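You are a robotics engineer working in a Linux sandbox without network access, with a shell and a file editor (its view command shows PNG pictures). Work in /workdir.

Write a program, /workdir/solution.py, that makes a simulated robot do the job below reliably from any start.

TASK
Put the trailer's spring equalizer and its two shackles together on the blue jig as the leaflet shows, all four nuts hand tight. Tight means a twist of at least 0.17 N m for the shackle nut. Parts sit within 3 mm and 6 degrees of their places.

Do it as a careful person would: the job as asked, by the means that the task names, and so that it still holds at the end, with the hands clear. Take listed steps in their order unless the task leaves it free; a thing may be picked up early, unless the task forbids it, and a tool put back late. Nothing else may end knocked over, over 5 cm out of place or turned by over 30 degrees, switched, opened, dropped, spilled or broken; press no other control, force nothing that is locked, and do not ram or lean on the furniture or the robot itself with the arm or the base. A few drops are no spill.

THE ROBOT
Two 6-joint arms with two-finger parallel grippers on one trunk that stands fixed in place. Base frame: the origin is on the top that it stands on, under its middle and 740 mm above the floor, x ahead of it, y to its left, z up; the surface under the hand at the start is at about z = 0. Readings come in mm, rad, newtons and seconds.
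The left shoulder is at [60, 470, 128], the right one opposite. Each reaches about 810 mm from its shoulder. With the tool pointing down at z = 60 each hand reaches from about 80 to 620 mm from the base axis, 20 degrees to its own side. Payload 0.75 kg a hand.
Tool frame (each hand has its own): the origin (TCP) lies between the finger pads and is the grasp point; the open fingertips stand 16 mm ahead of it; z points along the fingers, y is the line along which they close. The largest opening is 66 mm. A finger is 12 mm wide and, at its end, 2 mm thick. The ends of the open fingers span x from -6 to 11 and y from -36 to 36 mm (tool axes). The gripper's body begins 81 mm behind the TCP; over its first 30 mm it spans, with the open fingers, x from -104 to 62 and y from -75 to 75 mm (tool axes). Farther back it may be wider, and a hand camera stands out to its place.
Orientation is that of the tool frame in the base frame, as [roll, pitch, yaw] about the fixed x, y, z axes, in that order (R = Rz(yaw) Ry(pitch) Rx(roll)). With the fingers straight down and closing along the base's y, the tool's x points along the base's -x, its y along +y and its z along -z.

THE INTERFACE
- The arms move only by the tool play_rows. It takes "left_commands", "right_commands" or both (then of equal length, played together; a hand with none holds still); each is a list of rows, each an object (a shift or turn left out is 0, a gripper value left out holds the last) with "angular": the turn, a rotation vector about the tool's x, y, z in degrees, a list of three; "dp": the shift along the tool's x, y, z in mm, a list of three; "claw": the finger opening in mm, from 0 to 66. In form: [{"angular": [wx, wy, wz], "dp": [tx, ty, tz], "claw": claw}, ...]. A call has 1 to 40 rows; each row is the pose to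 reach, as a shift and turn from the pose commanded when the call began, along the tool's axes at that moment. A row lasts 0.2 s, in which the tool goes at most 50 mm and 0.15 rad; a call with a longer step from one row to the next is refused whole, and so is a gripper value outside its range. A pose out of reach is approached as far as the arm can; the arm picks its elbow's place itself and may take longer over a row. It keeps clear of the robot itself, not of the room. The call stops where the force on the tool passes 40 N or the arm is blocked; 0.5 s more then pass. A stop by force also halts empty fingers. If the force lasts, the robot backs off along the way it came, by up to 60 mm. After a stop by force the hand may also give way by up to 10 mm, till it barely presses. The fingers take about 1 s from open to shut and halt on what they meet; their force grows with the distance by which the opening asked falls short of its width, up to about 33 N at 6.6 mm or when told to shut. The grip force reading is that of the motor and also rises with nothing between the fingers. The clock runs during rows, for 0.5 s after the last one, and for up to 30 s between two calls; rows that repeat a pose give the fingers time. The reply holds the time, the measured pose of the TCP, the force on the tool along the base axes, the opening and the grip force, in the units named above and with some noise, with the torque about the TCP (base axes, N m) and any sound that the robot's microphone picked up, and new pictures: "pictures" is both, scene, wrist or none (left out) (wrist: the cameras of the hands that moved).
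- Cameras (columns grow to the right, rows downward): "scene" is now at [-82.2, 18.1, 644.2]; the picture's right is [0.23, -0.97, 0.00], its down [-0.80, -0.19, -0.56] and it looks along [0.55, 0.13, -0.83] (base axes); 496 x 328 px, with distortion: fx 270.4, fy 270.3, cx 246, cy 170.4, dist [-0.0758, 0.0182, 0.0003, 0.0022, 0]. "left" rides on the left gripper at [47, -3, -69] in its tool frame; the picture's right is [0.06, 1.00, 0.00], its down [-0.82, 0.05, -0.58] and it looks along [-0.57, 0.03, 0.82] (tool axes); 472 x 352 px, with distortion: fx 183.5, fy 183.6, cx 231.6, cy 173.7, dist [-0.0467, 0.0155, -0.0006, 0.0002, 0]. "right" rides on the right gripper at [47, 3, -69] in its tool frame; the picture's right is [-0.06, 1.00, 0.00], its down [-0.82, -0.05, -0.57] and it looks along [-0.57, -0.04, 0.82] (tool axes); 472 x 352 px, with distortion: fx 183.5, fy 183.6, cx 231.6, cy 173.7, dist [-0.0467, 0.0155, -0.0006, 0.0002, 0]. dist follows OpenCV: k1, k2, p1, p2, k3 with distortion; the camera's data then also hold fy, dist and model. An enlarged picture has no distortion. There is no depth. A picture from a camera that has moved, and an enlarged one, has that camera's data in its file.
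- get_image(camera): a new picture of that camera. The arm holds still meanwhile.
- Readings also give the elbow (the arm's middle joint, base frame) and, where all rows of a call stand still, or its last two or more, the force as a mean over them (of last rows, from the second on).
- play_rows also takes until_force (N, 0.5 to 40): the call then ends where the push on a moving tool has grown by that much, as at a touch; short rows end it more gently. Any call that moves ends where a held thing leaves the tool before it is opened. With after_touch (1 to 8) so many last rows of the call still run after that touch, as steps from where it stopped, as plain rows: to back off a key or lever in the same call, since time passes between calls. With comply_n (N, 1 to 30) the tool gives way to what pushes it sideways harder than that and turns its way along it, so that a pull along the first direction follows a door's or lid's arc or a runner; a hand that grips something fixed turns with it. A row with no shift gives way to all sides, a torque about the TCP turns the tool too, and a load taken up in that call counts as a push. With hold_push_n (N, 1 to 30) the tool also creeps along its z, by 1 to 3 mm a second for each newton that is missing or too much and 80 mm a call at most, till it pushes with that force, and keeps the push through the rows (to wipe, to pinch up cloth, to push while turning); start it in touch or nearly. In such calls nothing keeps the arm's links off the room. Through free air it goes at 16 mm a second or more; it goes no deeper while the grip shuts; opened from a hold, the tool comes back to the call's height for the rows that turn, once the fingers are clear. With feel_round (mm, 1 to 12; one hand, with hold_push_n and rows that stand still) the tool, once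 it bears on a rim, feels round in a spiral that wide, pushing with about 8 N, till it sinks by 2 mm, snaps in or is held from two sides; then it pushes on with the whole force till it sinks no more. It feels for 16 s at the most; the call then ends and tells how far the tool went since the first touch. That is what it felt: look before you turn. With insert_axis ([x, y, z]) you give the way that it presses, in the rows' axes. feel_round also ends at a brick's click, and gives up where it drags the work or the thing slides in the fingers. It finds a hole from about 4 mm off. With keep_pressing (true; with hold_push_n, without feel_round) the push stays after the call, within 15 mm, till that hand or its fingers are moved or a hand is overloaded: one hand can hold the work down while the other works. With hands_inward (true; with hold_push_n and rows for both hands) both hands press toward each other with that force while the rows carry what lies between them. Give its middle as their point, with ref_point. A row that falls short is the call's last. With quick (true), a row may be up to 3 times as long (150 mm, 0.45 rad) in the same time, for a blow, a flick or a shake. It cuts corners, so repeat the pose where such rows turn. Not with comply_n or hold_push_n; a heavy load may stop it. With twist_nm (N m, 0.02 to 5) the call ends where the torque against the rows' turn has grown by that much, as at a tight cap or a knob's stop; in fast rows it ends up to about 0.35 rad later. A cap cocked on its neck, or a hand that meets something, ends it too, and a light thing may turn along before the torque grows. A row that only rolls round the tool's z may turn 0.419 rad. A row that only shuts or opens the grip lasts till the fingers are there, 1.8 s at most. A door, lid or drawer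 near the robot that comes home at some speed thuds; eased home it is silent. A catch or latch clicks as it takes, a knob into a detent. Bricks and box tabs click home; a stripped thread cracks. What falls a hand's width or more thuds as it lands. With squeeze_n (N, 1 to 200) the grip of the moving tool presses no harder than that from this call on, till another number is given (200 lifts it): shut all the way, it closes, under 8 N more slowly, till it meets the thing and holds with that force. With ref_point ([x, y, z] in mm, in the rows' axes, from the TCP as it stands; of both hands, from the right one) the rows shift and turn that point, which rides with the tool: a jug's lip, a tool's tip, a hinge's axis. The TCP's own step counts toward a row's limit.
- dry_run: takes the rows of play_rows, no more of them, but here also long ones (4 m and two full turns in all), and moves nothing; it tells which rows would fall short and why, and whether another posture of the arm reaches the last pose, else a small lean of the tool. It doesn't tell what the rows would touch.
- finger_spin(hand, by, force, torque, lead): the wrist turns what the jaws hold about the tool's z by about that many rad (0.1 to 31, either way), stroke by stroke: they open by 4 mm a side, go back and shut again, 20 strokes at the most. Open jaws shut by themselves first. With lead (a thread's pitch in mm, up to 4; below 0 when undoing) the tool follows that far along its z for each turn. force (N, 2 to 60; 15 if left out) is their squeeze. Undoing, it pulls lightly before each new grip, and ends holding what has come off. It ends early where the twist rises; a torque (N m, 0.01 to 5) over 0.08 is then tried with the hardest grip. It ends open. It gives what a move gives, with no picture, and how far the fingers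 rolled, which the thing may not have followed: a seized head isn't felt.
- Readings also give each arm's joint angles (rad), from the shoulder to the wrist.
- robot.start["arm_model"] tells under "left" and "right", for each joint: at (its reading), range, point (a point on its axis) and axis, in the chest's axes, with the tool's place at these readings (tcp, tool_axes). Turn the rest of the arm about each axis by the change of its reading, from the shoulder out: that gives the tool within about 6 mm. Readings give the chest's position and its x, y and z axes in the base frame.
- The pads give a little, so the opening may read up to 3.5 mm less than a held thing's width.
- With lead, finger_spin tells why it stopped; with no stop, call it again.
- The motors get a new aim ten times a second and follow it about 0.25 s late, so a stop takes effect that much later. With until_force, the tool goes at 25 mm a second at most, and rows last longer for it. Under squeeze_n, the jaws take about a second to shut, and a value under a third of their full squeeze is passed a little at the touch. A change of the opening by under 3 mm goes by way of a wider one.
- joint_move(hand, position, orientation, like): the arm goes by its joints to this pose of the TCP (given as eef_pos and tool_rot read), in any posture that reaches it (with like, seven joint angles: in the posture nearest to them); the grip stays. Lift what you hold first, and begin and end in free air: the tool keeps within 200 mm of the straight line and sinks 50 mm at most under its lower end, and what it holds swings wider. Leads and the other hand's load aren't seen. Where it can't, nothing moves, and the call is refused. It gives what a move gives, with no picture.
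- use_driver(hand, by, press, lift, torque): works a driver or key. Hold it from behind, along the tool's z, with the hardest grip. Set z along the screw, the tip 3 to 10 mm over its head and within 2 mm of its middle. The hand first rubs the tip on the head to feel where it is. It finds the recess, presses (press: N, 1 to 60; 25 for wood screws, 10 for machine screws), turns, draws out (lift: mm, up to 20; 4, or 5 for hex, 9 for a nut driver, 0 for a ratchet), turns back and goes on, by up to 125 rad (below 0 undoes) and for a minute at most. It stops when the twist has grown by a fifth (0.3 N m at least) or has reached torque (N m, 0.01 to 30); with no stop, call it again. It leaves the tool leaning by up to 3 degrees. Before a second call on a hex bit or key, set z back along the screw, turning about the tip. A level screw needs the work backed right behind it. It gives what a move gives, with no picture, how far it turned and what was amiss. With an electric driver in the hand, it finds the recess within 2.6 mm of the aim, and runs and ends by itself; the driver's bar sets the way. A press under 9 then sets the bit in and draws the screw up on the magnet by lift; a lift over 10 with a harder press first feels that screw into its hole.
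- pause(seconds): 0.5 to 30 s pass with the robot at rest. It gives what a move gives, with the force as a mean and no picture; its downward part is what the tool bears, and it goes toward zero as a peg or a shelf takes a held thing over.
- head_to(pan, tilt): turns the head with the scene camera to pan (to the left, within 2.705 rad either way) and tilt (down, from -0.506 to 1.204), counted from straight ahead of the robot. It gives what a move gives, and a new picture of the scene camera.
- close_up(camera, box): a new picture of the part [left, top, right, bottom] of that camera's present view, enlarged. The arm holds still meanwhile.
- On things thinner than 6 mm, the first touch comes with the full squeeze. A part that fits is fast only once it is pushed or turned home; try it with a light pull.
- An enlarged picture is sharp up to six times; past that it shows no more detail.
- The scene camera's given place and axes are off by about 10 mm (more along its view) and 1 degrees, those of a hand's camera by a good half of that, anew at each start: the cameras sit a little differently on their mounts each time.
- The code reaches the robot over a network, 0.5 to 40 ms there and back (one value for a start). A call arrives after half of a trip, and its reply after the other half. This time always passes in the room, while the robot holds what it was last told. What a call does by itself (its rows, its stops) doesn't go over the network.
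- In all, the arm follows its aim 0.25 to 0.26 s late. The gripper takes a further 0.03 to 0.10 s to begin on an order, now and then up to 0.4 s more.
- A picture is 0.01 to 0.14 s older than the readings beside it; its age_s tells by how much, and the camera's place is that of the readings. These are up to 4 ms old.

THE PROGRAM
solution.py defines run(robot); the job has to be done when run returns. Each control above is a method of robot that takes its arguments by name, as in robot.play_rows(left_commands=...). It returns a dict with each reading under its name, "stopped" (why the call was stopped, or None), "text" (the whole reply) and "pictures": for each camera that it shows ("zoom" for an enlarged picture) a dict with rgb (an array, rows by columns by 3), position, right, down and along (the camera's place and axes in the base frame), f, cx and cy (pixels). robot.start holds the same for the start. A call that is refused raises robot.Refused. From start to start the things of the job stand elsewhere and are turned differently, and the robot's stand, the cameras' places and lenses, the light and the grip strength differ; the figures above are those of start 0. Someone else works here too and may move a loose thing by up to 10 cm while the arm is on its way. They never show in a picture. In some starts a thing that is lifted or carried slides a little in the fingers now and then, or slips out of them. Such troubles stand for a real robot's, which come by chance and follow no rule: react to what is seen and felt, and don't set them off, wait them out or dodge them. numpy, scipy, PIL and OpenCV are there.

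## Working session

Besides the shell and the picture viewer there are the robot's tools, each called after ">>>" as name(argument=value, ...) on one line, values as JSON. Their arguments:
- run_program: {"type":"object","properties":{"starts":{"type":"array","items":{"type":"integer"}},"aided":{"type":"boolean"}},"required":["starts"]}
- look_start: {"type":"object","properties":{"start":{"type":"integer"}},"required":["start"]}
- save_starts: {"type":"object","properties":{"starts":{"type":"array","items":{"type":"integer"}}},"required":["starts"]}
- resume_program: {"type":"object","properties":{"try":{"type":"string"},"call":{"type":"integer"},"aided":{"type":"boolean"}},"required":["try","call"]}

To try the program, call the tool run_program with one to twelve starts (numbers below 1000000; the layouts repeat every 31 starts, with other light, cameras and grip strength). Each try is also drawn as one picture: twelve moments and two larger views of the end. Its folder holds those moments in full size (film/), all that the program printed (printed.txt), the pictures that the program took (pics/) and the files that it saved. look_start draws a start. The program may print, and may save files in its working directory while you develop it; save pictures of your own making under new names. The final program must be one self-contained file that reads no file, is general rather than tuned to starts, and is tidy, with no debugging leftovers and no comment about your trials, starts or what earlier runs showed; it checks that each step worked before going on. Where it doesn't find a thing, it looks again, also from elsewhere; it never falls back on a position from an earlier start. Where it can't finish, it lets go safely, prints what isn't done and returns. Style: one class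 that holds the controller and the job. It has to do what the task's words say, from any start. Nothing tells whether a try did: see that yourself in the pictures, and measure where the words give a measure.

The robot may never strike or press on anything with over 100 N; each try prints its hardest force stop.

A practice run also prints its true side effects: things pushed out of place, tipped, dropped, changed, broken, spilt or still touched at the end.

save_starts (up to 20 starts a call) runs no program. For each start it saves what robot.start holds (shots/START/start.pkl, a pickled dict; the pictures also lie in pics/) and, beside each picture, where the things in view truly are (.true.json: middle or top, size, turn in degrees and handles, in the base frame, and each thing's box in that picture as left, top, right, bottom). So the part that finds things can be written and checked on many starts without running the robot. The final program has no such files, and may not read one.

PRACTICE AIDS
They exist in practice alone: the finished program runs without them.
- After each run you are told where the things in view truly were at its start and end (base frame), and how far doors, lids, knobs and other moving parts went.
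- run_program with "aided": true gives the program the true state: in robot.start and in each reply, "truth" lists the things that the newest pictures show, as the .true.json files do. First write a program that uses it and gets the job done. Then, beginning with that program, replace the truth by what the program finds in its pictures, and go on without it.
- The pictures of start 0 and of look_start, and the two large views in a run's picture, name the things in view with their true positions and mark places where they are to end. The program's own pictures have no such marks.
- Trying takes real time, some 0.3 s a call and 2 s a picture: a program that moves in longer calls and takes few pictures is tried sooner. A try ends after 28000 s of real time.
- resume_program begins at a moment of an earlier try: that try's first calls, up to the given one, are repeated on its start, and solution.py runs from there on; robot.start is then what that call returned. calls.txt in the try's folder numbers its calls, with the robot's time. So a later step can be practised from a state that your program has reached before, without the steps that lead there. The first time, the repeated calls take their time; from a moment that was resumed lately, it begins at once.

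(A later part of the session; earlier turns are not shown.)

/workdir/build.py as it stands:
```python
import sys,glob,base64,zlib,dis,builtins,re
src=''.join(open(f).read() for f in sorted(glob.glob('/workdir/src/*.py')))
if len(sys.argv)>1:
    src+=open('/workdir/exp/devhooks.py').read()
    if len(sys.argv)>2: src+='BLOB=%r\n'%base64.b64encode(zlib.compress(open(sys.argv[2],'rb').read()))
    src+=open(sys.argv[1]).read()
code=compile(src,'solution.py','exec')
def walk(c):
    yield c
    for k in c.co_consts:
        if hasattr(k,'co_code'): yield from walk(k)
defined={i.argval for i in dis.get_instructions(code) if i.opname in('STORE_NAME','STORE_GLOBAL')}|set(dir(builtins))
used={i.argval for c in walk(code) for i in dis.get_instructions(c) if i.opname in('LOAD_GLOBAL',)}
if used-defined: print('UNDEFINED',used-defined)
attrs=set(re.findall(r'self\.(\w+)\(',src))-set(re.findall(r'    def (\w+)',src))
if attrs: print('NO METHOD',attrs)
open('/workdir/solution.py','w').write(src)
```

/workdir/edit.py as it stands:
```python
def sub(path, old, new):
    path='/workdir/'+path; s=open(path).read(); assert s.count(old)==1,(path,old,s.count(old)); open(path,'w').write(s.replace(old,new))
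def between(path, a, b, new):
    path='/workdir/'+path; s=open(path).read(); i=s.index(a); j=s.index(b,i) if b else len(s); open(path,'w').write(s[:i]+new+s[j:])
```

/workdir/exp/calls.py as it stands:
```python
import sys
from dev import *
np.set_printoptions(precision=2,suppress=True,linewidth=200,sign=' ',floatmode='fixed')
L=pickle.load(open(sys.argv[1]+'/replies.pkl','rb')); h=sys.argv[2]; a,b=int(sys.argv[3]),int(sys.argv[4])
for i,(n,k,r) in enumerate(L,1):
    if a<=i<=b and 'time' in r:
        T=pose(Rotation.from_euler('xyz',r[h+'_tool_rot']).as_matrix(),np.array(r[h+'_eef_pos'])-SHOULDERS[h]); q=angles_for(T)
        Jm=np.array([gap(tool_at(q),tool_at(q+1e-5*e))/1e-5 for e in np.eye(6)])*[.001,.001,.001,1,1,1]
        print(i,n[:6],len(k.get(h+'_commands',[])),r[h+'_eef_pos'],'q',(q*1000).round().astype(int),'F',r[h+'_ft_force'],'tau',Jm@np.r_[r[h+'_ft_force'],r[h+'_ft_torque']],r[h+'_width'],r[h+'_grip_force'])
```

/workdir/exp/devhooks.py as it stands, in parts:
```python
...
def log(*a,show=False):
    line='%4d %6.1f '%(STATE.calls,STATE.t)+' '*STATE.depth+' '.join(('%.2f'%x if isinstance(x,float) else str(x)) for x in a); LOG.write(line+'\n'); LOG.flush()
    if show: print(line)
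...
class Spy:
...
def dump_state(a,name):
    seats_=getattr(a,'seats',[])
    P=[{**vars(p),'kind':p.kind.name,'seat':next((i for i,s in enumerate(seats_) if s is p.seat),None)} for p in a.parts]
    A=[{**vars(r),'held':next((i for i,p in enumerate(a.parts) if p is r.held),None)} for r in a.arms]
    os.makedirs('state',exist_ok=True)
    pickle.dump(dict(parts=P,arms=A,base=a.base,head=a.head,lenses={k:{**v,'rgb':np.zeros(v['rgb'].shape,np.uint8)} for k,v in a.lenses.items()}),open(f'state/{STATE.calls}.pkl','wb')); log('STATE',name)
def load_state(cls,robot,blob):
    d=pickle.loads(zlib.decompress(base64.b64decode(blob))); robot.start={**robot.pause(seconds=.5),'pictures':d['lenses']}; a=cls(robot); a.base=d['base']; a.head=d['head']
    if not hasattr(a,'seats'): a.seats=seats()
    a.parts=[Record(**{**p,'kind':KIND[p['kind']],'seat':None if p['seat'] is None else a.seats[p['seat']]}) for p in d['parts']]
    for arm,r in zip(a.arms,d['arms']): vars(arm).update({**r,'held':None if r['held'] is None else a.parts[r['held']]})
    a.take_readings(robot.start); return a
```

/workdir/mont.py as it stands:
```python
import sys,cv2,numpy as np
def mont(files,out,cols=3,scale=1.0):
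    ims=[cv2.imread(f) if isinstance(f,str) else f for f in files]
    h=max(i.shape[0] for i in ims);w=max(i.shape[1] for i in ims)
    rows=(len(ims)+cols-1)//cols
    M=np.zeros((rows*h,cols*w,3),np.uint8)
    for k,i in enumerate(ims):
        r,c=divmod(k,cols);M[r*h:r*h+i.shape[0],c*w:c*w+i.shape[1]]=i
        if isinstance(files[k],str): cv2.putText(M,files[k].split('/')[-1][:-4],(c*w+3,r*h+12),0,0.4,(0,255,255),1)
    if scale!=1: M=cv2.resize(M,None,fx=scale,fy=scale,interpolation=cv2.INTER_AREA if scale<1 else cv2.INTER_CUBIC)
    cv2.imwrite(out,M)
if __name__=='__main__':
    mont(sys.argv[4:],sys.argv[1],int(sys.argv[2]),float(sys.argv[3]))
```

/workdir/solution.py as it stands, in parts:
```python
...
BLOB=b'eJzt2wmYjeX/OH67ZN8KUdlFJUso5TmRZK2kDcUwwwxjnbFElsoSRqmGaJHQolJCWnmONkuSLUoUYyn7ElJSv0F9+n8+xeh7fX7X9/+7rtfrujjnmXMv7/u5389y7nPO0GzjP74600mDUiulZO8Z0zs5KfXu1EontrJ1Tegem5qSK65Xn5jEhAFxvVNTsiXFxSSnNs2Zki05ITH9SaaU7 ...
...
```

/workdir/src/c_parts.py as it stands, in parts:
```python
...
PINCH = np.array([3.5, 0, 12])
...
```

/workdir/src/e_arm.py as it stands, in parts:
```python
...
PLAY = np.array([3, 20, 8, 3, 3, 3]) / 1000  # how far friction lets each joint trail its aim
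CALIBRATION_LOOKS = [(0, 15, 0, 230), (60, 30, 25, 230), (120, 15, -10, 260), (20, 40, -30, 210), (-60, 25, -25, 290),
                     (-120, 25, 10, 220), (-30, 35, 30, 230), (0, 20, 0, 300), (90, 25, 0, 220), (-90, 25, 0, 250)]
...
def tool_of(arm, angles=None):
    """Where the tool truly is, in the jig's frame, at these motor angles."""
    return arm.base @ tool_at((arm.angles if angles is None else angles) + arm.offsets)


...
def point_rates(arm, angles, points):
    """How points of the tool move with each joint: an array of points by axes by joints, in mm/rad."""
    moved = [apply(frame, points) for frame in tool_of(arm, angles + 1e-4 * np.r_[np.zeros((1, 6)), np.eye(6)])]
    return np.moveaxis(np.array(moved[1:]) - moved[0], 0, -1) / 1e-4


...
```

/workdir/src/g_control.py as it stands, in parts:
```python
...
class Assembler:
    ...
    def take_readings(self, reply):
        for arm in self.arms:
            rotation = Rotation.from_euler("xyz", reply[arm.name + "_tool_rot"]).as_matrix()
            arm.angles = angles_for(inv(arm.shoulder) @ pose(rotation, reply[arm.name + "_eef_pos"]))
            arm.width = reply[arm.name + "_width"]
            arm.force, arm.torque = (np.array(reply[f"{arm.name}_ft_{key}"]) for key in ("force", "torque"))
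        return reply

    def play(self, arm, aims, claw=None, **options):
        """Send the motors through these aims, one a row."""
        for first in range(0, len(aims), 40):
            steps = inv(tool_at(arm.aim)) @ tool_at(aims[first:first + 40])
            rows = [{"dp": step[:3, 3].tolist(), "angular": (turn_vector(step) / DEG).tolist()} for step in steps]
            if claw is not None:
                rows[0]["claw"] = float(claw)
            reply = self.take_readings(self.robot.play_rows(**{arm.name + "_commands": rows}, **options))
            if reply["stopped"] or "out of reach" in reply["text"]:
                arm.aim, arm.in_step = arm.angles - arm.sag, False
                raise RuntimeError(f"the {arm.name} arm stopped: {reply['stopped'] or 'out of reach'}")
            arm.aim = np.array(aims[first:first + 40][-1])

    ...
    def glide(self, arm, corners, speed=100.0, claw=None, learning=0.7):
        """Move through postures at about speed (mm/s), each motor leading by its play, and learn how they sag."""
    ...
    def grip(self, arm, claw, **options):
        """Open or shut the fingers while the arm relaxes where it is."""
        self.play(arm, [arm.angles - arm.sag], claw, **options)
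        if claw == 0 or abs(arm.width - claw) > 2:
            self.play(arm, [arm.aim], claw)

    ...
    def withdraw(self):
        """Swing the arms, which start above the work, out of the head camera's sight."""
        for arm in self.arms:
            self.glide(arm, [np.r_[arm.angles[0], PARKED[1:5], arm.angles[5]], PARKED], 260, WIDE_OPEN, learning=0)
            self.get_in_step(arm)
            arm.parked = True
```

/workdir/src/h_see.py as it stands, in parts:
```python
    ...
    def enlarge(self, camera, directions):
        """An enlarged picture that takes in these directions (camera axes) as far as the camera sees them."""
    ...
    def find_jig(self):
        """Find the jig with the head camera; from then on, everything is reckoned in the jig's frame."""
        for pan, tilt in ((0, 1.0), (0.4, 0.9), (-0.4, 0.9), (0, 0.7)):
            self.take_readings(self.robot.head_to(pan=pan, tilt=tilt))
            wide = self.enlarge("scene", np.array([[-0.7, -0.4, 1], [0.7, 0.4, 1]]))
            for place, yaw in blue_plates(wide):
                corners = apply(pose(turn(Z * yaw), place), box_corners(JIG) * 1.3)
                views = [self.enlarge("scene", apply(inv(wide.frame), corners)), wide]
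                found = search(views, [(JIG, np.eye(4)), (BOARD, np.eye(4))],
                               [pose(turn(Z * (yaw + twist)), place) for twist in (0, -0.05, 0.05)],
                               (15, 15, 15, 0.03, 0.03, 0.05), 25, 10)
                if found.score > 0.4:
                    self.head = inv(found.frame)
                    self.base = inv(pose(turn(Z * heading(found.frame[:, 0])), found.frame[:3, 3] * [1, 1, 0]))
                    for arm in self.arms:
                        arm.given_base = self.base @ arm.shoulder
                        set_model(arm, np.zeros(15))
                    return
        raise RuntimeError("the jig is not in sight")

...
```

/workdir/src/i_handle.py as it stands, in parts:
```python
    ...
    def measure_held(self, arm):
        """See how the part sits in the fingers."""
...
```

>>> resume_program(try="017_start7", call=288, aided=true)

```text
start 7: the program ran to its end; ended at 845 s after 212 calls; force stops 0; side effects: eq nut1 is still touched; picture: runs/018_start7/film.png
truly, at the start (base frame, mm): black equalizer middle [421.0, 182.0, 31.0], turned 1.0 degrees; two bolt shackle link middle [382.0, 389.0, 51.0], turned 36.0 degrees; shackle strap middle [460.0, -160.0, 22.0], turned -90.0 degrees; two bolt shackle link middle [216.0, 38.0, 51.0], turned 20.0 degrees; shackle strap middle [460.0, -225.0, 22.0], turned -90.0 degrees; bronze bushing middle [419.0, 279.0, 31.0], turned -140.0 degrees; bronze bushing middle [148.0, 271.0, 22.0], turned -14.0 degrees; bronze bushing middle [449.0, 399.0, 31.0], turned -79.0 degrees; bronze bushing middle [77.0, 102.0, 22.0], turned -86.0 degrees; bronze bushing middle [303.0, 309.0, 31.0], turned 11.0 degrees; shackle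 washer middle [350.0, -150.0, 19.0], turned -90.0 degrees; shackle washer middle [350.0, -205.0, 19.0], turned -90.0 degrees; shackle washer middle [350.0, -260.0, 19.0], turned -90.0 degrees; shackle washer middle [350.0, -315.0, 19.0], turned -90.0 degrees; shackle nut middle [172.0, -121.0, 6.0], turned 170.0 degrees; shackle nut middle [142.0, -202.0, 6.0], turned 7.0 degrees
truly, at the end (base frame, mm): black equalizer middle [435.0, 15.0, 56.0], turned -90.0 degrees; two bolt shackle link middle [382.0, 89.0, 61.0], turned -89.0 degrees; shackle strap middle [382.0, 88.0, 81.0], turned 91.0 degrees; two bolt shackle link middle [382.0, -58.0, 61.0], turned -90.0 degrees; shackle strap middle [382.0, -58.0, 82.0], turned 90.0 degrees; bronze bushing middle [348.0, 89.0, 56.0], turned -135.0 degrees; bronze bushing middle [455.0, 16.0, 56.0], turned 16.0 degrees; bronze bushing middle [415.0, -58.0, 56.0], turned -64.0 degrees; bronze bushing middle [349.0, -57.0, 56.0], turned 164.0 degrees; shackle washer middle [348.0, 89.0, 86.0], turned 16.0 degrees; shackle washer middle [414.0, 89.0, 86.0], turned -45.0 degrees; shackle washer middle [349.0, -58.0, 86.0], turned -120.0 degrees; shackle washer middle [415.0, -58.0, 87.0], turned -121.0 degrees; shackle nut middle [172.0, -121.0, 6.0], turned 170.0 degrees; shackle nut middle [415.0, -59.0, 101.0], turned -175.0 degrees; shackle nut middle [285.0, -13.0, 15.0], turned 152.0 degrees
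  43  571.5 DONE strap [ 0.4 -0.1  0.5  0.0 -0.2  0.7] (array([-23.0,  73.0,  81.0]), 91.0, 0)
  66  607.3 DONE washer [-0.0  1.8  0.1  0.2 -0.2  0.2] (array([ 10.0, -72.0,  86.0]), -121.0, 0)
  92  643.6 DONE washer [-0.2  1.2 -0.3  0.1 -0.3  0.3] (array([-56.0, -72.0,  86.0]), -120.0, 0)
 137  725.1 DONE washer [-0.8  0.4  0.2  0.2 -0.4  0.6] (array([  9.0,  75.0,  86.0]), -45.0, 0)
 186  809.1 DONE washer [-0.5  0.2 -0.2  0.1 -0.2  0.5] (array([-57.0,  74.0,  86.0]), 16.0, 0)
 204  837.8 inhand [-1.1 -0.0 11.6] [  0.6  -0.3 -57.3] [  9.9 -72.4  94.1]
 206  839.5 landed [ 7.0] roll -2.25 lag [  1.0   2.5 -19.9  -2.2  10.6   3.8] M -0.01 w 21.10 [ 10.0 -73.0 102.0] 1
 208  841.4 spun [ 6.6] roll -0.54 lag [ -2.6   1.4 -18.8   2.4   7.1   8.2] M 0.05 w 21.10 [ 10.0 -72.0 101.0] 0
 210  843.1 spun [ 6.6] roll 1.17 lag [-2.6 -6.7 -4.9  2.2 -6.4 14.3] M 0.06 w 21.10 [ 10.0 -73.0 101.0] 1
 212  845.0 spun [ 6.2] roll 2.88 lag [ 1.1 -5.1 -9.4 -2.5 -1.2 15.7] M 0.06 w 21.10 [ 10.0 -74.0 101.0] 2
```

```bash
cd /workdir && ls runs/018_start7/fit | tail -8 | sed 's#^#runs/018_start7/fit/#' | xargs python3 mont.py pics/a.png 4 0.7; cut -c1-150 runs/018_start7/log.txt | tail -22; tail -1 runs/018_start7/calls.txt
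```

```text
 192  822.7 settle calls 0 -> 0.95 r [-263.4 -220.4    9.2] w 43.70 F [-1.0 -2.5 -2.7] sag [ 2 14  9 -1  1  7]
 193  823.6 lower calls 1 ->  r [-263.6 -222.2    5.0] w 43.70 F [-1.2 -5.8  2.5] sag [ 2 14  9 -1  1  7]
 195  825.6 grip calls 2 ->  r [-263.3 -222.1    5.0] w 21.10 F [ 0.8  2.0  0.1] sag [ 2 14  9 -1  1  7]
 197  827.9 fit#45 measure_held<pick 0.77 153 [-0.9 -0.0 -1.0 -0.3 -0.5 -0.2] cpu 0.04
 197  827.9 STATE held
 198  833.2 travel calls 1 ->  r [ -9.5 -72.4 129.0] w 21.10 F [  8.4  12.0   4.9] sag [  1  24   1   0   5   1]
 199  833.2 fit#46 measure_held<sight_seat 0.76 153 [-0.2 -0.0  0.1  0.0 -0.0  0.0] cpu 0.06
 200  833.2 fit#47 sight_seat<run 0.94 180 [-0.1 -0.0  0.3  0.0  0.0  0.0] cpu 0.10
 201  833.2 fit#48 measure<sight_seat 0.71 112 [ 0.8 -0.4 -0.0  0.0 -0.0 -0.2] cpu 0.06
 204  837.8 settle calls 2 -> 0.07 r [ 14.6 -72.3 118.2] w 21.10 F [ 7.9  9.4  4.6] sag [ 0 23  2  0  4 -1]
 204  837.8 STATE over
 204  837.8 inhand [-1.1 -0.0 11.6] [  0.6  -0.3 -57.3] [  9.9 -72.4  94.1]
 205  839.5 lower calls 1 ->  r [ 13.7 -72.9 100.7] w 21.10 F [-12.3 -14.6  -2.2] sag [ 0 23  2  0  4 -1]
 206  839.5 fit#49 measure_held<rep 0.71 135 [-0.1 -0.1  0.2 -0.5 -1.5 -0.2] cpu 0.06
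 206  839.5 landed [ 7.0] roll -2.25 lag [  1.0   2.5 -19.9  -2.2  10.6   3.8] M -0.01 w 21.10 [ 10.0 -73.0 102.0] 1
 208  841.4 fit#50 measure_held<rep 0.75 134 [ 0.0  0.1 -0.2 -1.0  4.3  0.9] cpu 0.05
 208  841.4 spun [ 6.6] roll -0.54 lag [ -2.6   1.4 -18.8   2.4   7.1   8.2] M 0.05 w 21.10 [ 10.0 -72.0 101.0] 0
 210  843.1 fit#51 measure_held<rep 0.74 134 [ 0.1  0.0 -0.2  2.1 -0.1 -0.4] cpu 0.06
 210  843.1 spun [ 6.6] roll 1.17 lag [-2.6 -6.7 -4.9  2.2 -6.4 14.3] M 0.06 w 21.10 [ 10.0 -73.0 101.0] 1
 212  845.0 fit#52 measure_held<rep 0.75 135 [-0.0  0.0  0.0  0.8 -2.8  0.5] cpu 0.06
 212  845.0 spun [ 6.2] roll 2.88 lag [ 1.1 -5.1 -9.4 -2.5 -1.2 15.7] M 0.06 w 21.10 [ 10.0 -74.0 101.0] 2
 212  845.0 STATE end
500 845.0 s close_up
```

View /workdir/pics/a.png

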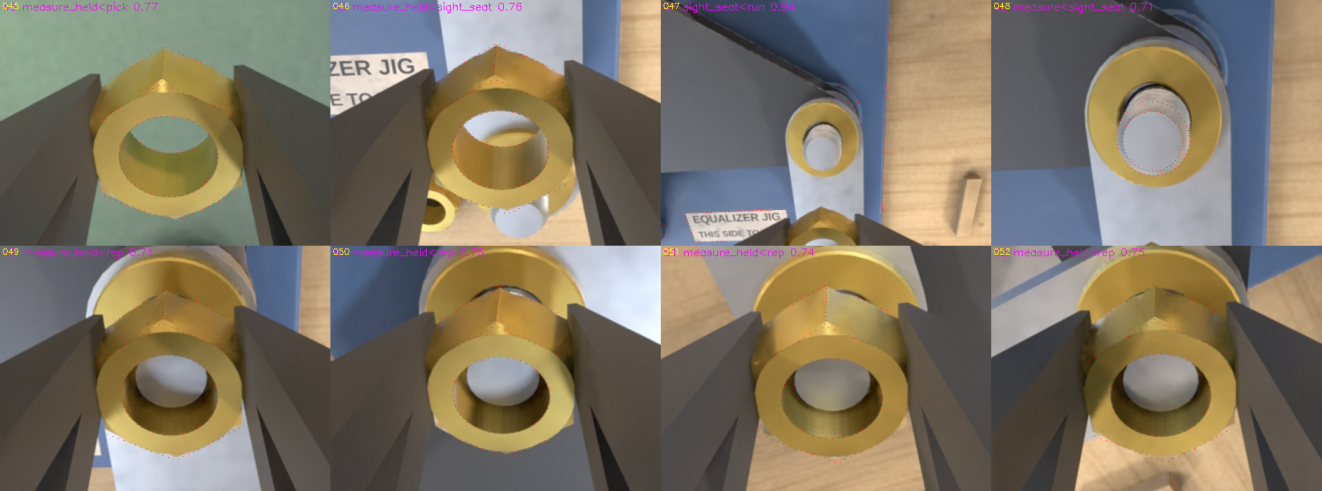

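```bash
cd /workdir && cat > exp/t4.py <<'E'
def run(robot):
    robot=Spy(robot); a=load_state(Assembler,robot,BLOB); J=np.array([405,15,0]); arm=a.arms[1]; part=arm.held
    def rep(n):
        tr=min([t for t in robot.get_image(camera='right')['truth'] if 'nut' in t['name']],key=lambda t:-t['centre'][2])
        log(n,tool_of(arm)[:3,3],'roll %.3f'%arm.angles[5],'lag %d'%((arm.aim-arm.angles)[5]*1000),'M',arm.torque[2],'w',arm.width,tr['centre'][2],tr['yaw'],tr['tilt'],show=True)
    try:
        for k in range(12):
            a.grip(arm,32)
            end=arm.angles.copy(); end[5]-=5*np.pi/3; a.glide(arm,[end],500,learning=0)
            a.grip(arm,0)
            end=arm.aim.copy(); end[5]+=5*np.pi/3; end[1]+=0.004
            try: a.play(arm,np.linspace(arm.aim,end,15)[1:],quick=True,twist_nm=0.15)
            except RuntimeError as e: log(e,show=True); break
            finally: rep('spun')
        dump_state(a,'stop')
        for k in range(22):
            a.take_readings(robot.play_rows(right_commands=[{'angular':[0,0,1.5 if k<10 else 4]}]*2)); 
            if k%2: rep('more')
    except Exception: log(traceback.format_exc()[-400:],show=True)
    pickle.dump(robot.replies,open('replies.pkl','wb'))
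E
python3 build.py exp/t4.py runs/018_start7/state/212.pkl
```

```text
(no output)
```

>>> resume_program(try="018_start7", call=500, aided=true)

```text
start 7: the program ran to its end; ended at 925 s after 64 calls; force stops 0; side effects: eq nut1 is still touched; picture: runs/019_start7/film.png
truly, at the start (base frame, mm): black equalizer middle [421.0, 182.0, 31.0], turned 1.0 degrees; two bolt shackle link middle [382.0, 389.0, 51.0], turned 36.0 degrees; shackle strap middle [460.0, -160.0, 22.0], turned -90.0 degrees; two bolt shackle link middle [216.0, 38.0, 51.0], turned 20.0 degrees; shackle strap middle [460.0, -225.0, 22.0], turned -90.0 degrees; bronze bushing middle [419.0, 279.0, 31.0], turned -140.0 degrees; bronze bushing middle [148.0, 271.0, 22.0], turned -14.0 degrees; bronze bushing middle [449.0, 399.0, 31.0], turned -79.0 degrees; bronze bushing middle [77.0, 102.0, 22.0], turned -86.0 degrees; bronze bushing middle [303.0, 309.0, 31.0], turned 11.0 degrees; shackle washer middle [350.0, -150.0, 19.0], turned -90.0 degrees; shackle washer middle [350.0, -205.0, 19.0], turned -90.0 degrees; shackle washer middle [350.0, -260.0, 19.0], turned -90.0 degrees; shackle washer middle [350.0, -315.0, 19.0], turned -90.0 degrees; shackle nut middle [172.0, -121.0, 6.0], turned 170.0 degrees; shackle nut middle [142.0, -202.0, 6.0], turned 7.0 degrees
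truly, at the end (base frame, mm): black equalizer middle [435.0, 17.0, 56.0], turned -90.0 degrees; two bolt shackle link middle [382.0, 89.0, 61.0], turned -90.0 degrees; shackle strap middle [382.0, 89.0, 81.0], turned 91.0 degrees; two bolt shackle link middle [382.0, -56.0, 61.0], turned -89.0 degrees; shackle strap middle [382.0, -56.0, 81.0], turned 90.0 degrees; bronze bushing middle [349.0, 89.0, 56.0], turned -135.0 degrees; bronze bushing middle [415.0, 89.0, 56.0], turned -120.0 degrees; bronze bushing middle [349.0, -56.0, 56.0], turned 165.0 degrees; shackle washer middle [349.0, 89.0, 86.0], turned 16.0 degrees; shackle washer middle [414.0, 90.0, 86.0], turned -45.0 degrees; shackle washer middle [350.0, -56.0, 86.0], turned -119.0 degrees; shackle washer middle [415.0, -55.0, 86.0], turned 48.0 degrees; shackle nut middle [172.0, -121.0, 6.0], turned 170.0 degrees; shackle nut middle [415.0, -56.0, 95.0], turned 33.0 degrees; shackle nut middle [285.0, -13.0, 15.0], turned 152.0 degrees; shackle nut middle [477.0, -347.0, 15.0], turned -90.0 degrees
   7  857.6 spun [  9.4 -72.9 108.2] roll 2.889 lag 12 M 0.04 w 21.10 99.00 -115.00 1
  13  869.2 spun [  9.3 -73.9 107.1] roll 2.880 lag 11 M 0.05 w 21.10 98.00 -54.00 1
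  19  880.8 spun [  8.7 -73.5 104.5] roll 2.875 lag 14 M 0.00 w 21.10 97.00 6.00 0
  25  894.4 spun [  9.4 -72.6 103.2] roll 2.876 lag 12 M 0.04 w 21.10 96.00 65.00 0
  30  904.2 the right arm stopped: stopped in row 6 (right hand): the torque grew by the amount asked; the commanded pose is now the measured one
  31  904.2 spun [ 19.8 -86.7 102.8] roll -1.120 lag 0 M -0.06 w 0.00 95.00 19.00 0
  34  906.0 more [ 19.7 -86.6 102.8] roll -1.077 lag -41 M 0.00 w 0.00 95.00 19.00 0
  37  907.9 more [ 19.7 -86.6 102.8] roll -1.029 lag -89 M 0.04 w 0.00 95.00 19.00 0
  40  909.7 more [ 19.7 -86.5 102.8] roll -0.981 lag -137 M 0.05 w 0.00 95.00 19.00 0
  43  911.5 more [ 19.6 -86.6 102.8] roll -0.928 lag -190 M 0.09 w 0.00 95.00 19.00 1
  46  913.4 more [ 19.6 -86.8 102.9] roll -0.875 lag -244 M 0.09 w 0.00 96.00 20.00 1
  49  915.2 more [ 19.6 -87.0 103.6] roll -0.735 lag -383 M 0.03 w 0.00 95.00 21.00 1
  52  917.1 more [ 20.4 -87.2 103.6] roll -0.595 lag -523 M 0.07 w 0.00 96.00 26.00 1
  55  919.1 more [ 20.5 -86.9 104.1] roll -0.456 lag -662 M 0.05 w 0.00 95.00 30.00 1
  58  920.9 more [ 20.3 -87.0 104.9] roll -0.311 lag -807 M 0.05 w 0.00 95.00 30.00 0
  61  922.8 more [ 20.1 -86.6 105.0] roll -0.170 lag -948 M 0.05 w 0.00 95.00 31.00 0
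  64  924.6 more [ 20.2 -86.3 104.7] roll -0.032 lag -1086 M 0.05 w 0.00 95.00 33.00 0
```

```bash
grep '!' /workdir/runs/019_start7/log.txt | cut -c1-400
```

```text
   7  857.6   ! get_image None ['taken']
  13  869.2   ! get_image None ['taken']
  19  880.8   ! get_image None ['taken']
  25  894.4   ! get_image None ['taken']
  30  904.2   ! play_rows stopped in row 6 (right hand): the torque grew by the amount asked; the commanded pose is now the measured one ['stopped in row 6 (right hand): the torque grew by the amount asked; the commanded pose is now the measured one']
  31  904.2   ! get_image None ['taken']
  34  906.0   ! get_image None ['taken']
  37  907.9   ! get_image None ['taken']
  40  909.7   ! get_image None ['taken']
  43  911.5   ! get_image None ['taken']
  46  913.4   ! get_image None ['taken']
  49  915.2   ! get_image None ['taken']
  52  917.1   ! get_image None ['taken']
  55  919.1   ! get_image None ['taken']
  58  920.9   ! get_image None ['taken']
  61  922.8   ! get_image None ['taken']
  64  924.6   ! get_image None ['taken']
```

```bash
cd /workdir && ./py exp/calls.py runs/019_start7 right 14 30 | sed 's/tau \[[^]]*\]//' ; ls runs/019_start7/pics | grep png | head -5 | sed 's#^#runs/019_start7/pics/#' | tail -3| xargs python3 mont.py pics/a.png 3 0.9
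```

```text
14 play_r 1 [414.2, -57.5, 106.4] q [ 869  673  964  -21 1451 2886] F [-7.2, -8.9, -4.0]  32.2 0.0
15 play_r 21 [414.2, -57.3, 105.7] q [  869   672   968   -19  1445 -2347] F [8.6, 10.1, 3.6]  32.2 0.1
16 play_r 1 [413.9, -57.1, 105.7] q [  869   672   968   -19  1445 -2346] F [-5.1, -7.1, 0.3]  21.1 32.8
17 play_r 1 [413.9, -57.1, 105.7] q [  869   672   968   -19  1445 -2346] F [-5.5, -6.7, -0.3]  21.1 33.2
18 play_r 14 [413.9, -57.2, 104.3] q [ 869  672  973  -19 1441 2875] F [6.2, 8.1, 5.7]  21.1 33.5
20 play_r 1 [414.0, -56.7, 103.8] q [ 869  674  971  -18 1440 2882] F [7.4, 9.6, 3.2]  31.8 0.1
21 play_r 21 [414.4, -57.1, 102.0] q [  868   673   978   -19  1433 -2349] F [7.6, 8.7, 2.4]  31.8 0.0
22 play_r 1 [415.0, -58.1, 102.5] q [  868   672   979   -23  1434 -2349] F [-5.3, -6.8, -3.5]  23.3 32.7
23 play_r 1 [415.0, -58.2, 102.5] q [  868   672   980   -23  1434 -2349] F [-5.3, -7.5, -3.7]  23.3 32.6
24 play_r 14 [414.6, -56.3, 103.0] q [ 869  671  979  -19 1428 2876] F [-6.4, -6.3, -0.1]  21.1 32.6
26 play_r 1 [414.9, -55.7, 102.4] q [ 869  672  980  -18 1424 2878] F [-2.0, -1.4, -2.0]  32.2 0.0
27 play_r 21 [415.3, -55.5, 101.7] q [  869   672   981   -19  1420 -2356] F [9.1, 10.7, 3.6]  32.2 0.0
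28 play_r 1 [416.3, -57.2, 102.5] q [  867   669   985   -24  1419 -2354] F [-2.4, -5.3, -2.0]  23.3 32.9
29 play_r 1 [416.4, -57.2, 102.5] q [  867   669   985   -24  1420 -2355] F [-2.3, -4.8, -1.2]  23.3 32.6
30 play_r 14 [425.1, -70.4, 102.6] q [  844   666   989   -38  1436 -1120] F [-9.9, -12.4, -4.7]  0.0 25.6
```

View /workdir/pics/a.png

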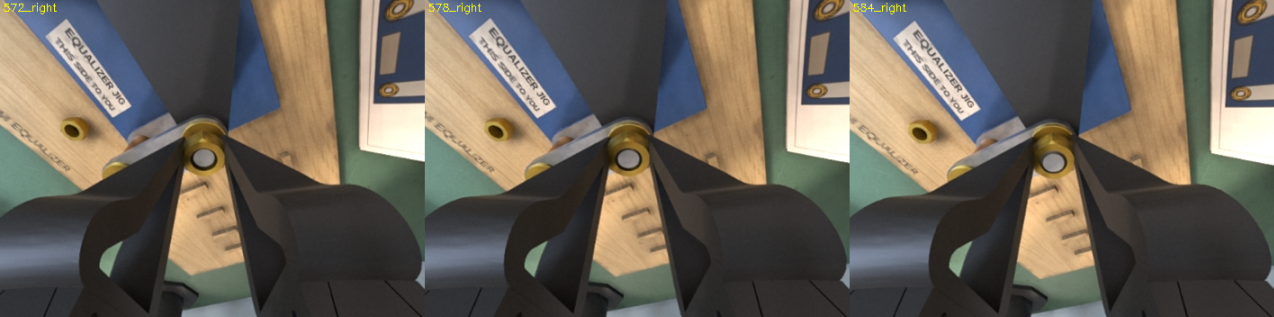

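```bash
cd /workdir && python3 - <<'E'
from edit import *
sub('src/g_control.py','arm.aim, arm.in_step = arm.angles - arm.sag, False','arm.aim, arm.in_step = arm.angles.copy(), False')
E
cat > exp/t4.py <<'E'
def run(robot):
    robot=Spy(robot); a=load_state(Assembler,robot,BLOB); J=np.array([405,15,0]); arm=a.arms[1]; part=arm.held
    def rep(n,pic=True):
        tr=None
        if pic:
            a.measure_held(arm); tr=min([t for t in STATE.last['truth'] if 'nut' in t['name']],key=lambda t:-t['centre'][2])
        log(n,'z %.1f'%tool_of(arm)[2,3],'roll %.3f'%arm.angles[5],'lag %d'%((arm.aim-arm.angles)[5]*1000),'M',arm.torque[2],'w',arm.width,*((part.frame[2,3],tr['centre'][2],tr['yaw']) if tr else ()),show=True)
    try:
        lever=-point_rates(arm,arm.angles,[PINCH])[0,2,1]
        for k in range(12):
            a.grip(arm,32)
            end=arm.angles-arm.sag; end[5]-=5*np.pi/3; high=tool_of(arm)[2,3]-107.5
            end[1]+=high/lever+(np.sign(high)*PLAY[1] if abs(high)>1 else 0)
            mid=arm.aim.copy(); mid[5]=end[5]
            a.play(arm,np.r_[np.linspace(arm.aim,mid,13)[1:],[end]],quick=True)
            a.grip(arm,0)
            end=arm.aim.copy(); end[5]+=5*np.pi/3
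            try: a.play(arm,np.linspace(arm.aim,end,14)[1:],quick=True,twist_nm=0.15)
            except RuntimeError as e: log(e,show=True); break
            finally: rep('spun')
        dump_state(a,'stop'); a.play(arm,[arm.angles-arm.sag])
        for k in range(20):
            end=arm.aim.copy(); end[5]+=.02 if k<10 else .05; a.play(arm,[end]*2); rep('more',k%4==3)
    except Exception: log(traceback.format_exc()[-400:],show=True)
    pickle.dump(robot.replies,open('replies.pkl','wb'))
E
python3 build.py exp/t4.py runs/018_start7/state/212.pkl
```

```text
(no output)
```

>>> resume_program(try="018_start7", call=500, aided=true)

```text
start 7: the program ran to its end; ended at 947 s after 75 calls; force stops 0; side effects: eq nut1 is still touched; eq washer3 is still touched; picture: runs/020_start7/film.png
truly, at the start (base frame, mm): black equalizer middle [421.0, 182.0, 31.0], turned 1.0 degrees; two bolt shackle link middle [382.0, 389.0, 51.0], turned 36.0 degrees; shackle strap middle [460.0, -160.0, 22.0], turned -90.0 degrees; two bolt shackle link middle [216.0, 38.0, 51.0], turned 20.0 degrees; shackle strap middle [460.0, -225.0, 22.0], turned -90.0 degrees; bronze bushing middle [419.0, 279.0, 31.0], turned -140.0 degrees; bronze bushing middle [148.0, 271.0, 22.0], turned -14.0 degrees; bronze bushing middle [449.0, 399.0, 31.0], turned -79.0 degrees; bronze bushing middle [77.0, 102.0, 22.0], turned -86.0 degrees; bronze bushing middle [303.0, 309.0, 31.0], turned 11.0 degrees; shackle washer middle [350.0, -150.0, 19.0], turned -90.0 degrees; shackle washer middle [350.0, -205.0, 19.0], turned -90.0 degrees; shackle washer middle [350.0, -260.0, 19.0], turned -90.0 degrees; shackle washer middle [350.0, -315.0, 19.0], turned -90.0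 degrees; shackle nut middle [172.0, -121.0, 6.0], turned 170.0 degrees; shackle nut middle [142.0, -202.0, 6.0], turned 7.0 degrees
truly, at the end (base frame, mm): black equalizer middle [435.0, 15.0, 56.0], turned -90.0 degrees; two bolt shackle link middle [382.0, 88.0, 61.0], turned -90.0 degrees; shackle strap middle [382.0, 88.0, 81.0], turned 90.0 degrees; two bolt shackle link middle [382.0, -57.0, 61.0], turned -92.0 degrees; shackle strap middle [382.0, -58.0, 81.0], turned 88.0 degrees; bronze bushing middle [348.0, 89.0, 56.0], turned -135.0 degrees; bronze bushing middle [455.0, 15.0, 56.0], turned 18.0 degrees; bronze bushing middle [349.0, -56.0, 56.0], turned 163.0 degrees; shackle washer middle [348.0, 89.0, 86.0], turned 15.0 degrees; shackle washer middle [414.0, 88.0, 86.0], turned -46.0 degrees; shackle washer middle [350.0, -56.0, 86.0], turned -122.0 degrees; shackle washer middle [416.0, -57.0, 85.0], turned 157.0 degrees; shackle nut middle [172.0, -121.0, 6.0], turned 170.0 degrees; shackle nut middle [415.0, -58.0, 93.0], turned 103.0 degrees; shackle nut middle [285.0, -13.0, 15.0], turned 152.0 degrees; shackle nut middle [477.0, -347.0, 15.0], turned -90.0 degrees
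   7  855.8 spun z 103.6 roll 2.890 lag 13 M -0.01 w 21.10 98.24 99.00 -114.00
  13  866.5 spun z 104.1 roll 2.882 lag 17 M -0.02 w 21.10 97.71 98.00 -54.00
  19  877.8 spun z 103.5 roll 2.878 lag 15 M 0.05 w 21.10 96.43 97.00 6.00
  25  888.4 spun z 104.7 roll 2.878 lag 11 M 0.06 w 21.10 95.62 96.00 65.00
  31  897.8 spun z 101.5 roll 2.868 lag 16 M 0.03 w 27.80 95.13 96.00 65.00
  37  908.5 spun z 104.3 roll 2.873 lag 8 M 0.04 w 21.10 94.24 95.00 125.00
  43  919.1 spun z 104.9 roll 2.866 lag 14 M 0.03 w 21.10 92.95 93.00 -174.00
  48  927.0 the right arm stopped: stopped in row 4 (right hand): the torque grew by the amount asked; the commanded pose is now the measured one
  49  927.0 spun z 102.3 roll -1.357 lag -1 M -0.07 w 23.30 91.47 93.00 117.00
  51  928.9 more z 101.8 roll -1.350 lag 14 M 0.09 w 23.30
  52  929.8 more z 101.8 roll -1.328 lag 11 M 0.18 w 23.30
  53  930.7 more z 101.8 roll -1.313 lag 17 M 0.15 w 23.30
  55  931.6 more z 102.1 roll -1.296 lag 20 M 0.17 w 23.30 94.43 93.00 117.00
  56  932.7 more z 101.9 roll -1.273 lag 16 M 0.19 w 23.70
  57  933.6 more z 101.9 roll -1.260 lag 23 M 0.20 w 23.70
  58  934.6 more z 101.9 roll -1.233 lag 16 M 0.16 w 23.30
  60  935.5 more z 102.2 roll -1.219 lag 23 M 0.34 w 23.30 93.20 93.00 116.00
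  61  936.5 more z 101.9 roll -1.211 lag 35 M 0.40 w 23.30
  62  937.4 more z 101.9 roll -1.192 lag 35 M 0.33 w 23.30
  63  938.3 more z 101.9 roll -1.138 lag 32 M 0.46 w 22.90
  65  939.2 more z 102.4 roll -1.082 lag 25 M 0.35 w 22.90 93.20 93.00 109.00
  66  940.2 more z 102.7 roll -1.029 lag 22 M 0.27 w 22.60
  67  941.1 more z 102.3 roll -0.987 lag 31 M 0.36 w 22.60
  68  942.0 more z 102.3 roll -0.934 lag 28 M 0.41 w 22.20
  70  943.0 more z 102.5 roll -0.884 lag 27 M 0.39 w 22.20 92.22 93.00 103.00
  71  944.1 more z 102.4 roll -0.840 lag 33 M 0.49 w 21.50
  72  945.0 more z 103.0 roll -0.796 lag 39 M 0.54 w 20.70
  73  945.9 more z 103.1 roll -0.749 lag 43 M 0.58 w 20.70
  75  946.9 more z 103.5 roll -0.702 lag 45 M 0.65 w 20.70 91.25 93.00 103.00
```

```bash
grep '!' /workdir/runs/020_start7/log.txt | cut -c1-300
```

```text
  48  927.0   ! play_rows stopped in row 4 (right hand): the torque grew by the amount asked; the commanded pose is now the measured one ['stopped in row 4 (right hand): the torque grew by the amount asked; the commanded pose is now the measured one']
```

```bash
cd /workdir && ./py exp/calls.py runs/020_start7 right 1 31 | sed 's/tau \[[^]]*\]//' | cut -c1-110
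```

```text
1 pause 0 [414.9, -56.5, 111.0] q [ 866  675  945  -12 1465 2892] F [0.5, 2.3, 5.1]  21.1 32.7
2 play_r 1 [414.9, -56.4, 110.9] q [ 866  675  945  -12 1465 2897] F [0.2, -0.3, 0.9]  32.2 0.0
3 play_r 13 [414.6, -57.0, 104.6] q [  867   680   957   -14  1454 -2333] F [-7.0, -7.0, -0.7]  32.2 0.0
4 play_r 1 [414.4, -56.4, 104.1] q [  867   682   955   -12  1455 -2333] F [11.7, 15.1, 7.2]  21.1 33.0
5 play_r 1 [414.4, -56.4, 104.1] q [  867   679   961   -13  1449 -2334] F [11.2, 13.8, 5.9]  21.1 32.8
6 play_r 13 [414.3, -56.6, 103.2] q [ 869  680  961  -18 1449 2893] F [5.7, 6.6, 2.2]  21.1 33.4
8 play_r 1 [417.1, -57.5, 102.7] q [ 863  680  964  -16 1440 2894] F [14.7, 15.0, 7.1]  31.8 0.0
9 play_r 13 [415.6, -57.8, 103.9] q [  865   675   968   -16  1442 -2337] F [12.3, 14.1, 0.2]  31.8 0.0
10 play_r 1 [415.4, -57.0, 104.3] q [  866   670   977   -16  1431 -2340] F [13.6, 17.4, 7.7]  21.1 33.4
11 play_r 1 [415.4, -57.1, 104.3] q [  866   670   977   -16  1431 -2340] F [11.7, 15.8, 7.9]  21.1 33.0
12 play_r 13 [414.4, -57.8, 103.7] q [ 866  672  975  -16 1439 2883] F [-4.6, -6.5, 0.3]  21.1 32.8
14 play_r 1 [414.5, -57.5, 102.1] q [ 866  672  979  -14 1433 2888] F [8.9, 10.6, 4.0]  31.8 0.1
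15 play_r 13 [414.8, -57.8, 102.4] q [  865   670   983   -15  1429 -2343] F [7.5, 7.7, -3.8]  31.8 0.0
16 play_r 1 [415.0, -57.7, 103.6] q [  865   668   983   -15  1429 -2344] F [5.5, 7.3, 4.7]  21.1 32.7
17 play_r 1 [415.0, -57.7, 103.6] q [  866   667   985   -16  1426 -2343] F [5.2, 6.1, 3.4]  21.1 33.5
18 play_r 13 [414.7, -57.2, 103.3] q [ 866  666  986  -15 1424 2880] F [-3.4, -3.1, 0.3]  21.1 33.5
20 play_r 1 [414.2, -57.4, 101.0] q [ 866  665  997  -13 1414 2879] F [8.4, 11.1, 4.1]  31.8 0.0
21 play_r 13 [414.8, -57.1, 104.7] q [  867   659   996   -16  1413 -2347] F [15.4, 18.4, 1.9]  31.8 0.0
22 play_r 1 [414.7, -57.1, 104.8] q [  866   657   998   -14  1411 -2350] F [-6.7, -8.4, 0.1]  21.1 32.9
23 play_r 1 [414.7, -57.1, 104.8] q [  867   656  1001   -16  1408 -2349] F [-5.5, -7.7, 0.1]  21.1 32.7
24 play_r 13 [414.6, -57.7, 104.3] q [ 867  658  999  -18 1413 2881] F [-3.8, -3.4, -0.2]  21.1 33.0
26 play_r 1 [414.7, -57.6, 104.2] q [ 867  658  999  -18 1412 2883] F [6.8, 9.0, 2.5]  32.2 0.0
27 play_r 13 [414.3, -58.6, 101.1] q [  866   657  1011   -16  1403 -2352] F [2.7, 3.7, -4.8]  32.2 0.0
28 play_r 1 [414.3, -58.1, 101.3] q [  866   655  1014   -16  1399 -2352] F [9.6, 11.3, 5.6]  27.8 32.7
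29 play_r 1 [414.3, -58.1, 101.2] q [  866   655  1014   -16  1399 -2352] F [9.7, 10.4, 5.4]  27.8 32.6
30 play_r 13 [414.4, -58.4, 101.1] q [ 867  654 1016  -20 1398 2871] F [5.8, 7.0, 3.1]  27.8 32.6
```

```bash
cd /workdir && python3 - <<'E'
from edit import *
sub('src/h_see.py','((0, 1.0), (0.4, 0.9), (-0.4, 0.9), (0, 0.7))','HEAD_POSES')
sub('src/h_see.py','np.array([[-0.7, -0.4, 1], [0.7, 0.4, 1]])','np.array([[-0.9, -0.55, 1], [0.9, 0.5, 1]])')
sub('src/e_arm.py','CALIBRATION_LOOKS = ','HEAD_POSES = [(0, 1.2), (0.45, 1.1), (-0.45, 1.1), (0, 0.9)]\nCALIBRATION_LOOKS = ')
E
cat > exp/t5.py <<'E'
def run(robot):
    robot=Spy(robot); a=Assembler(robot); a.withdraw(); P=[]; T=[]
    old=a.enlarge
    def enl(c,d):
        v=old(c,d); P.append(STATE.last['pictures']['zoom']); T.extend(STATE.last.get('truth',[])); return v
    a.enlarge=enl
    try: a.find_jig()
    except RuntimeError: print('no jig')
    for u,v in product(range(4),range(3)):
        a.enlarge('scene',np.array([[-.88+.43*u,-.53+.31*v,1],[-.41+.43*u,-.19+.31*v,1]]))
    pickle.dump((P,T,a.lenses),open('data.pkl','wb'))
E
python3 build.py exp/t5.py
```

```text
(no output)
```

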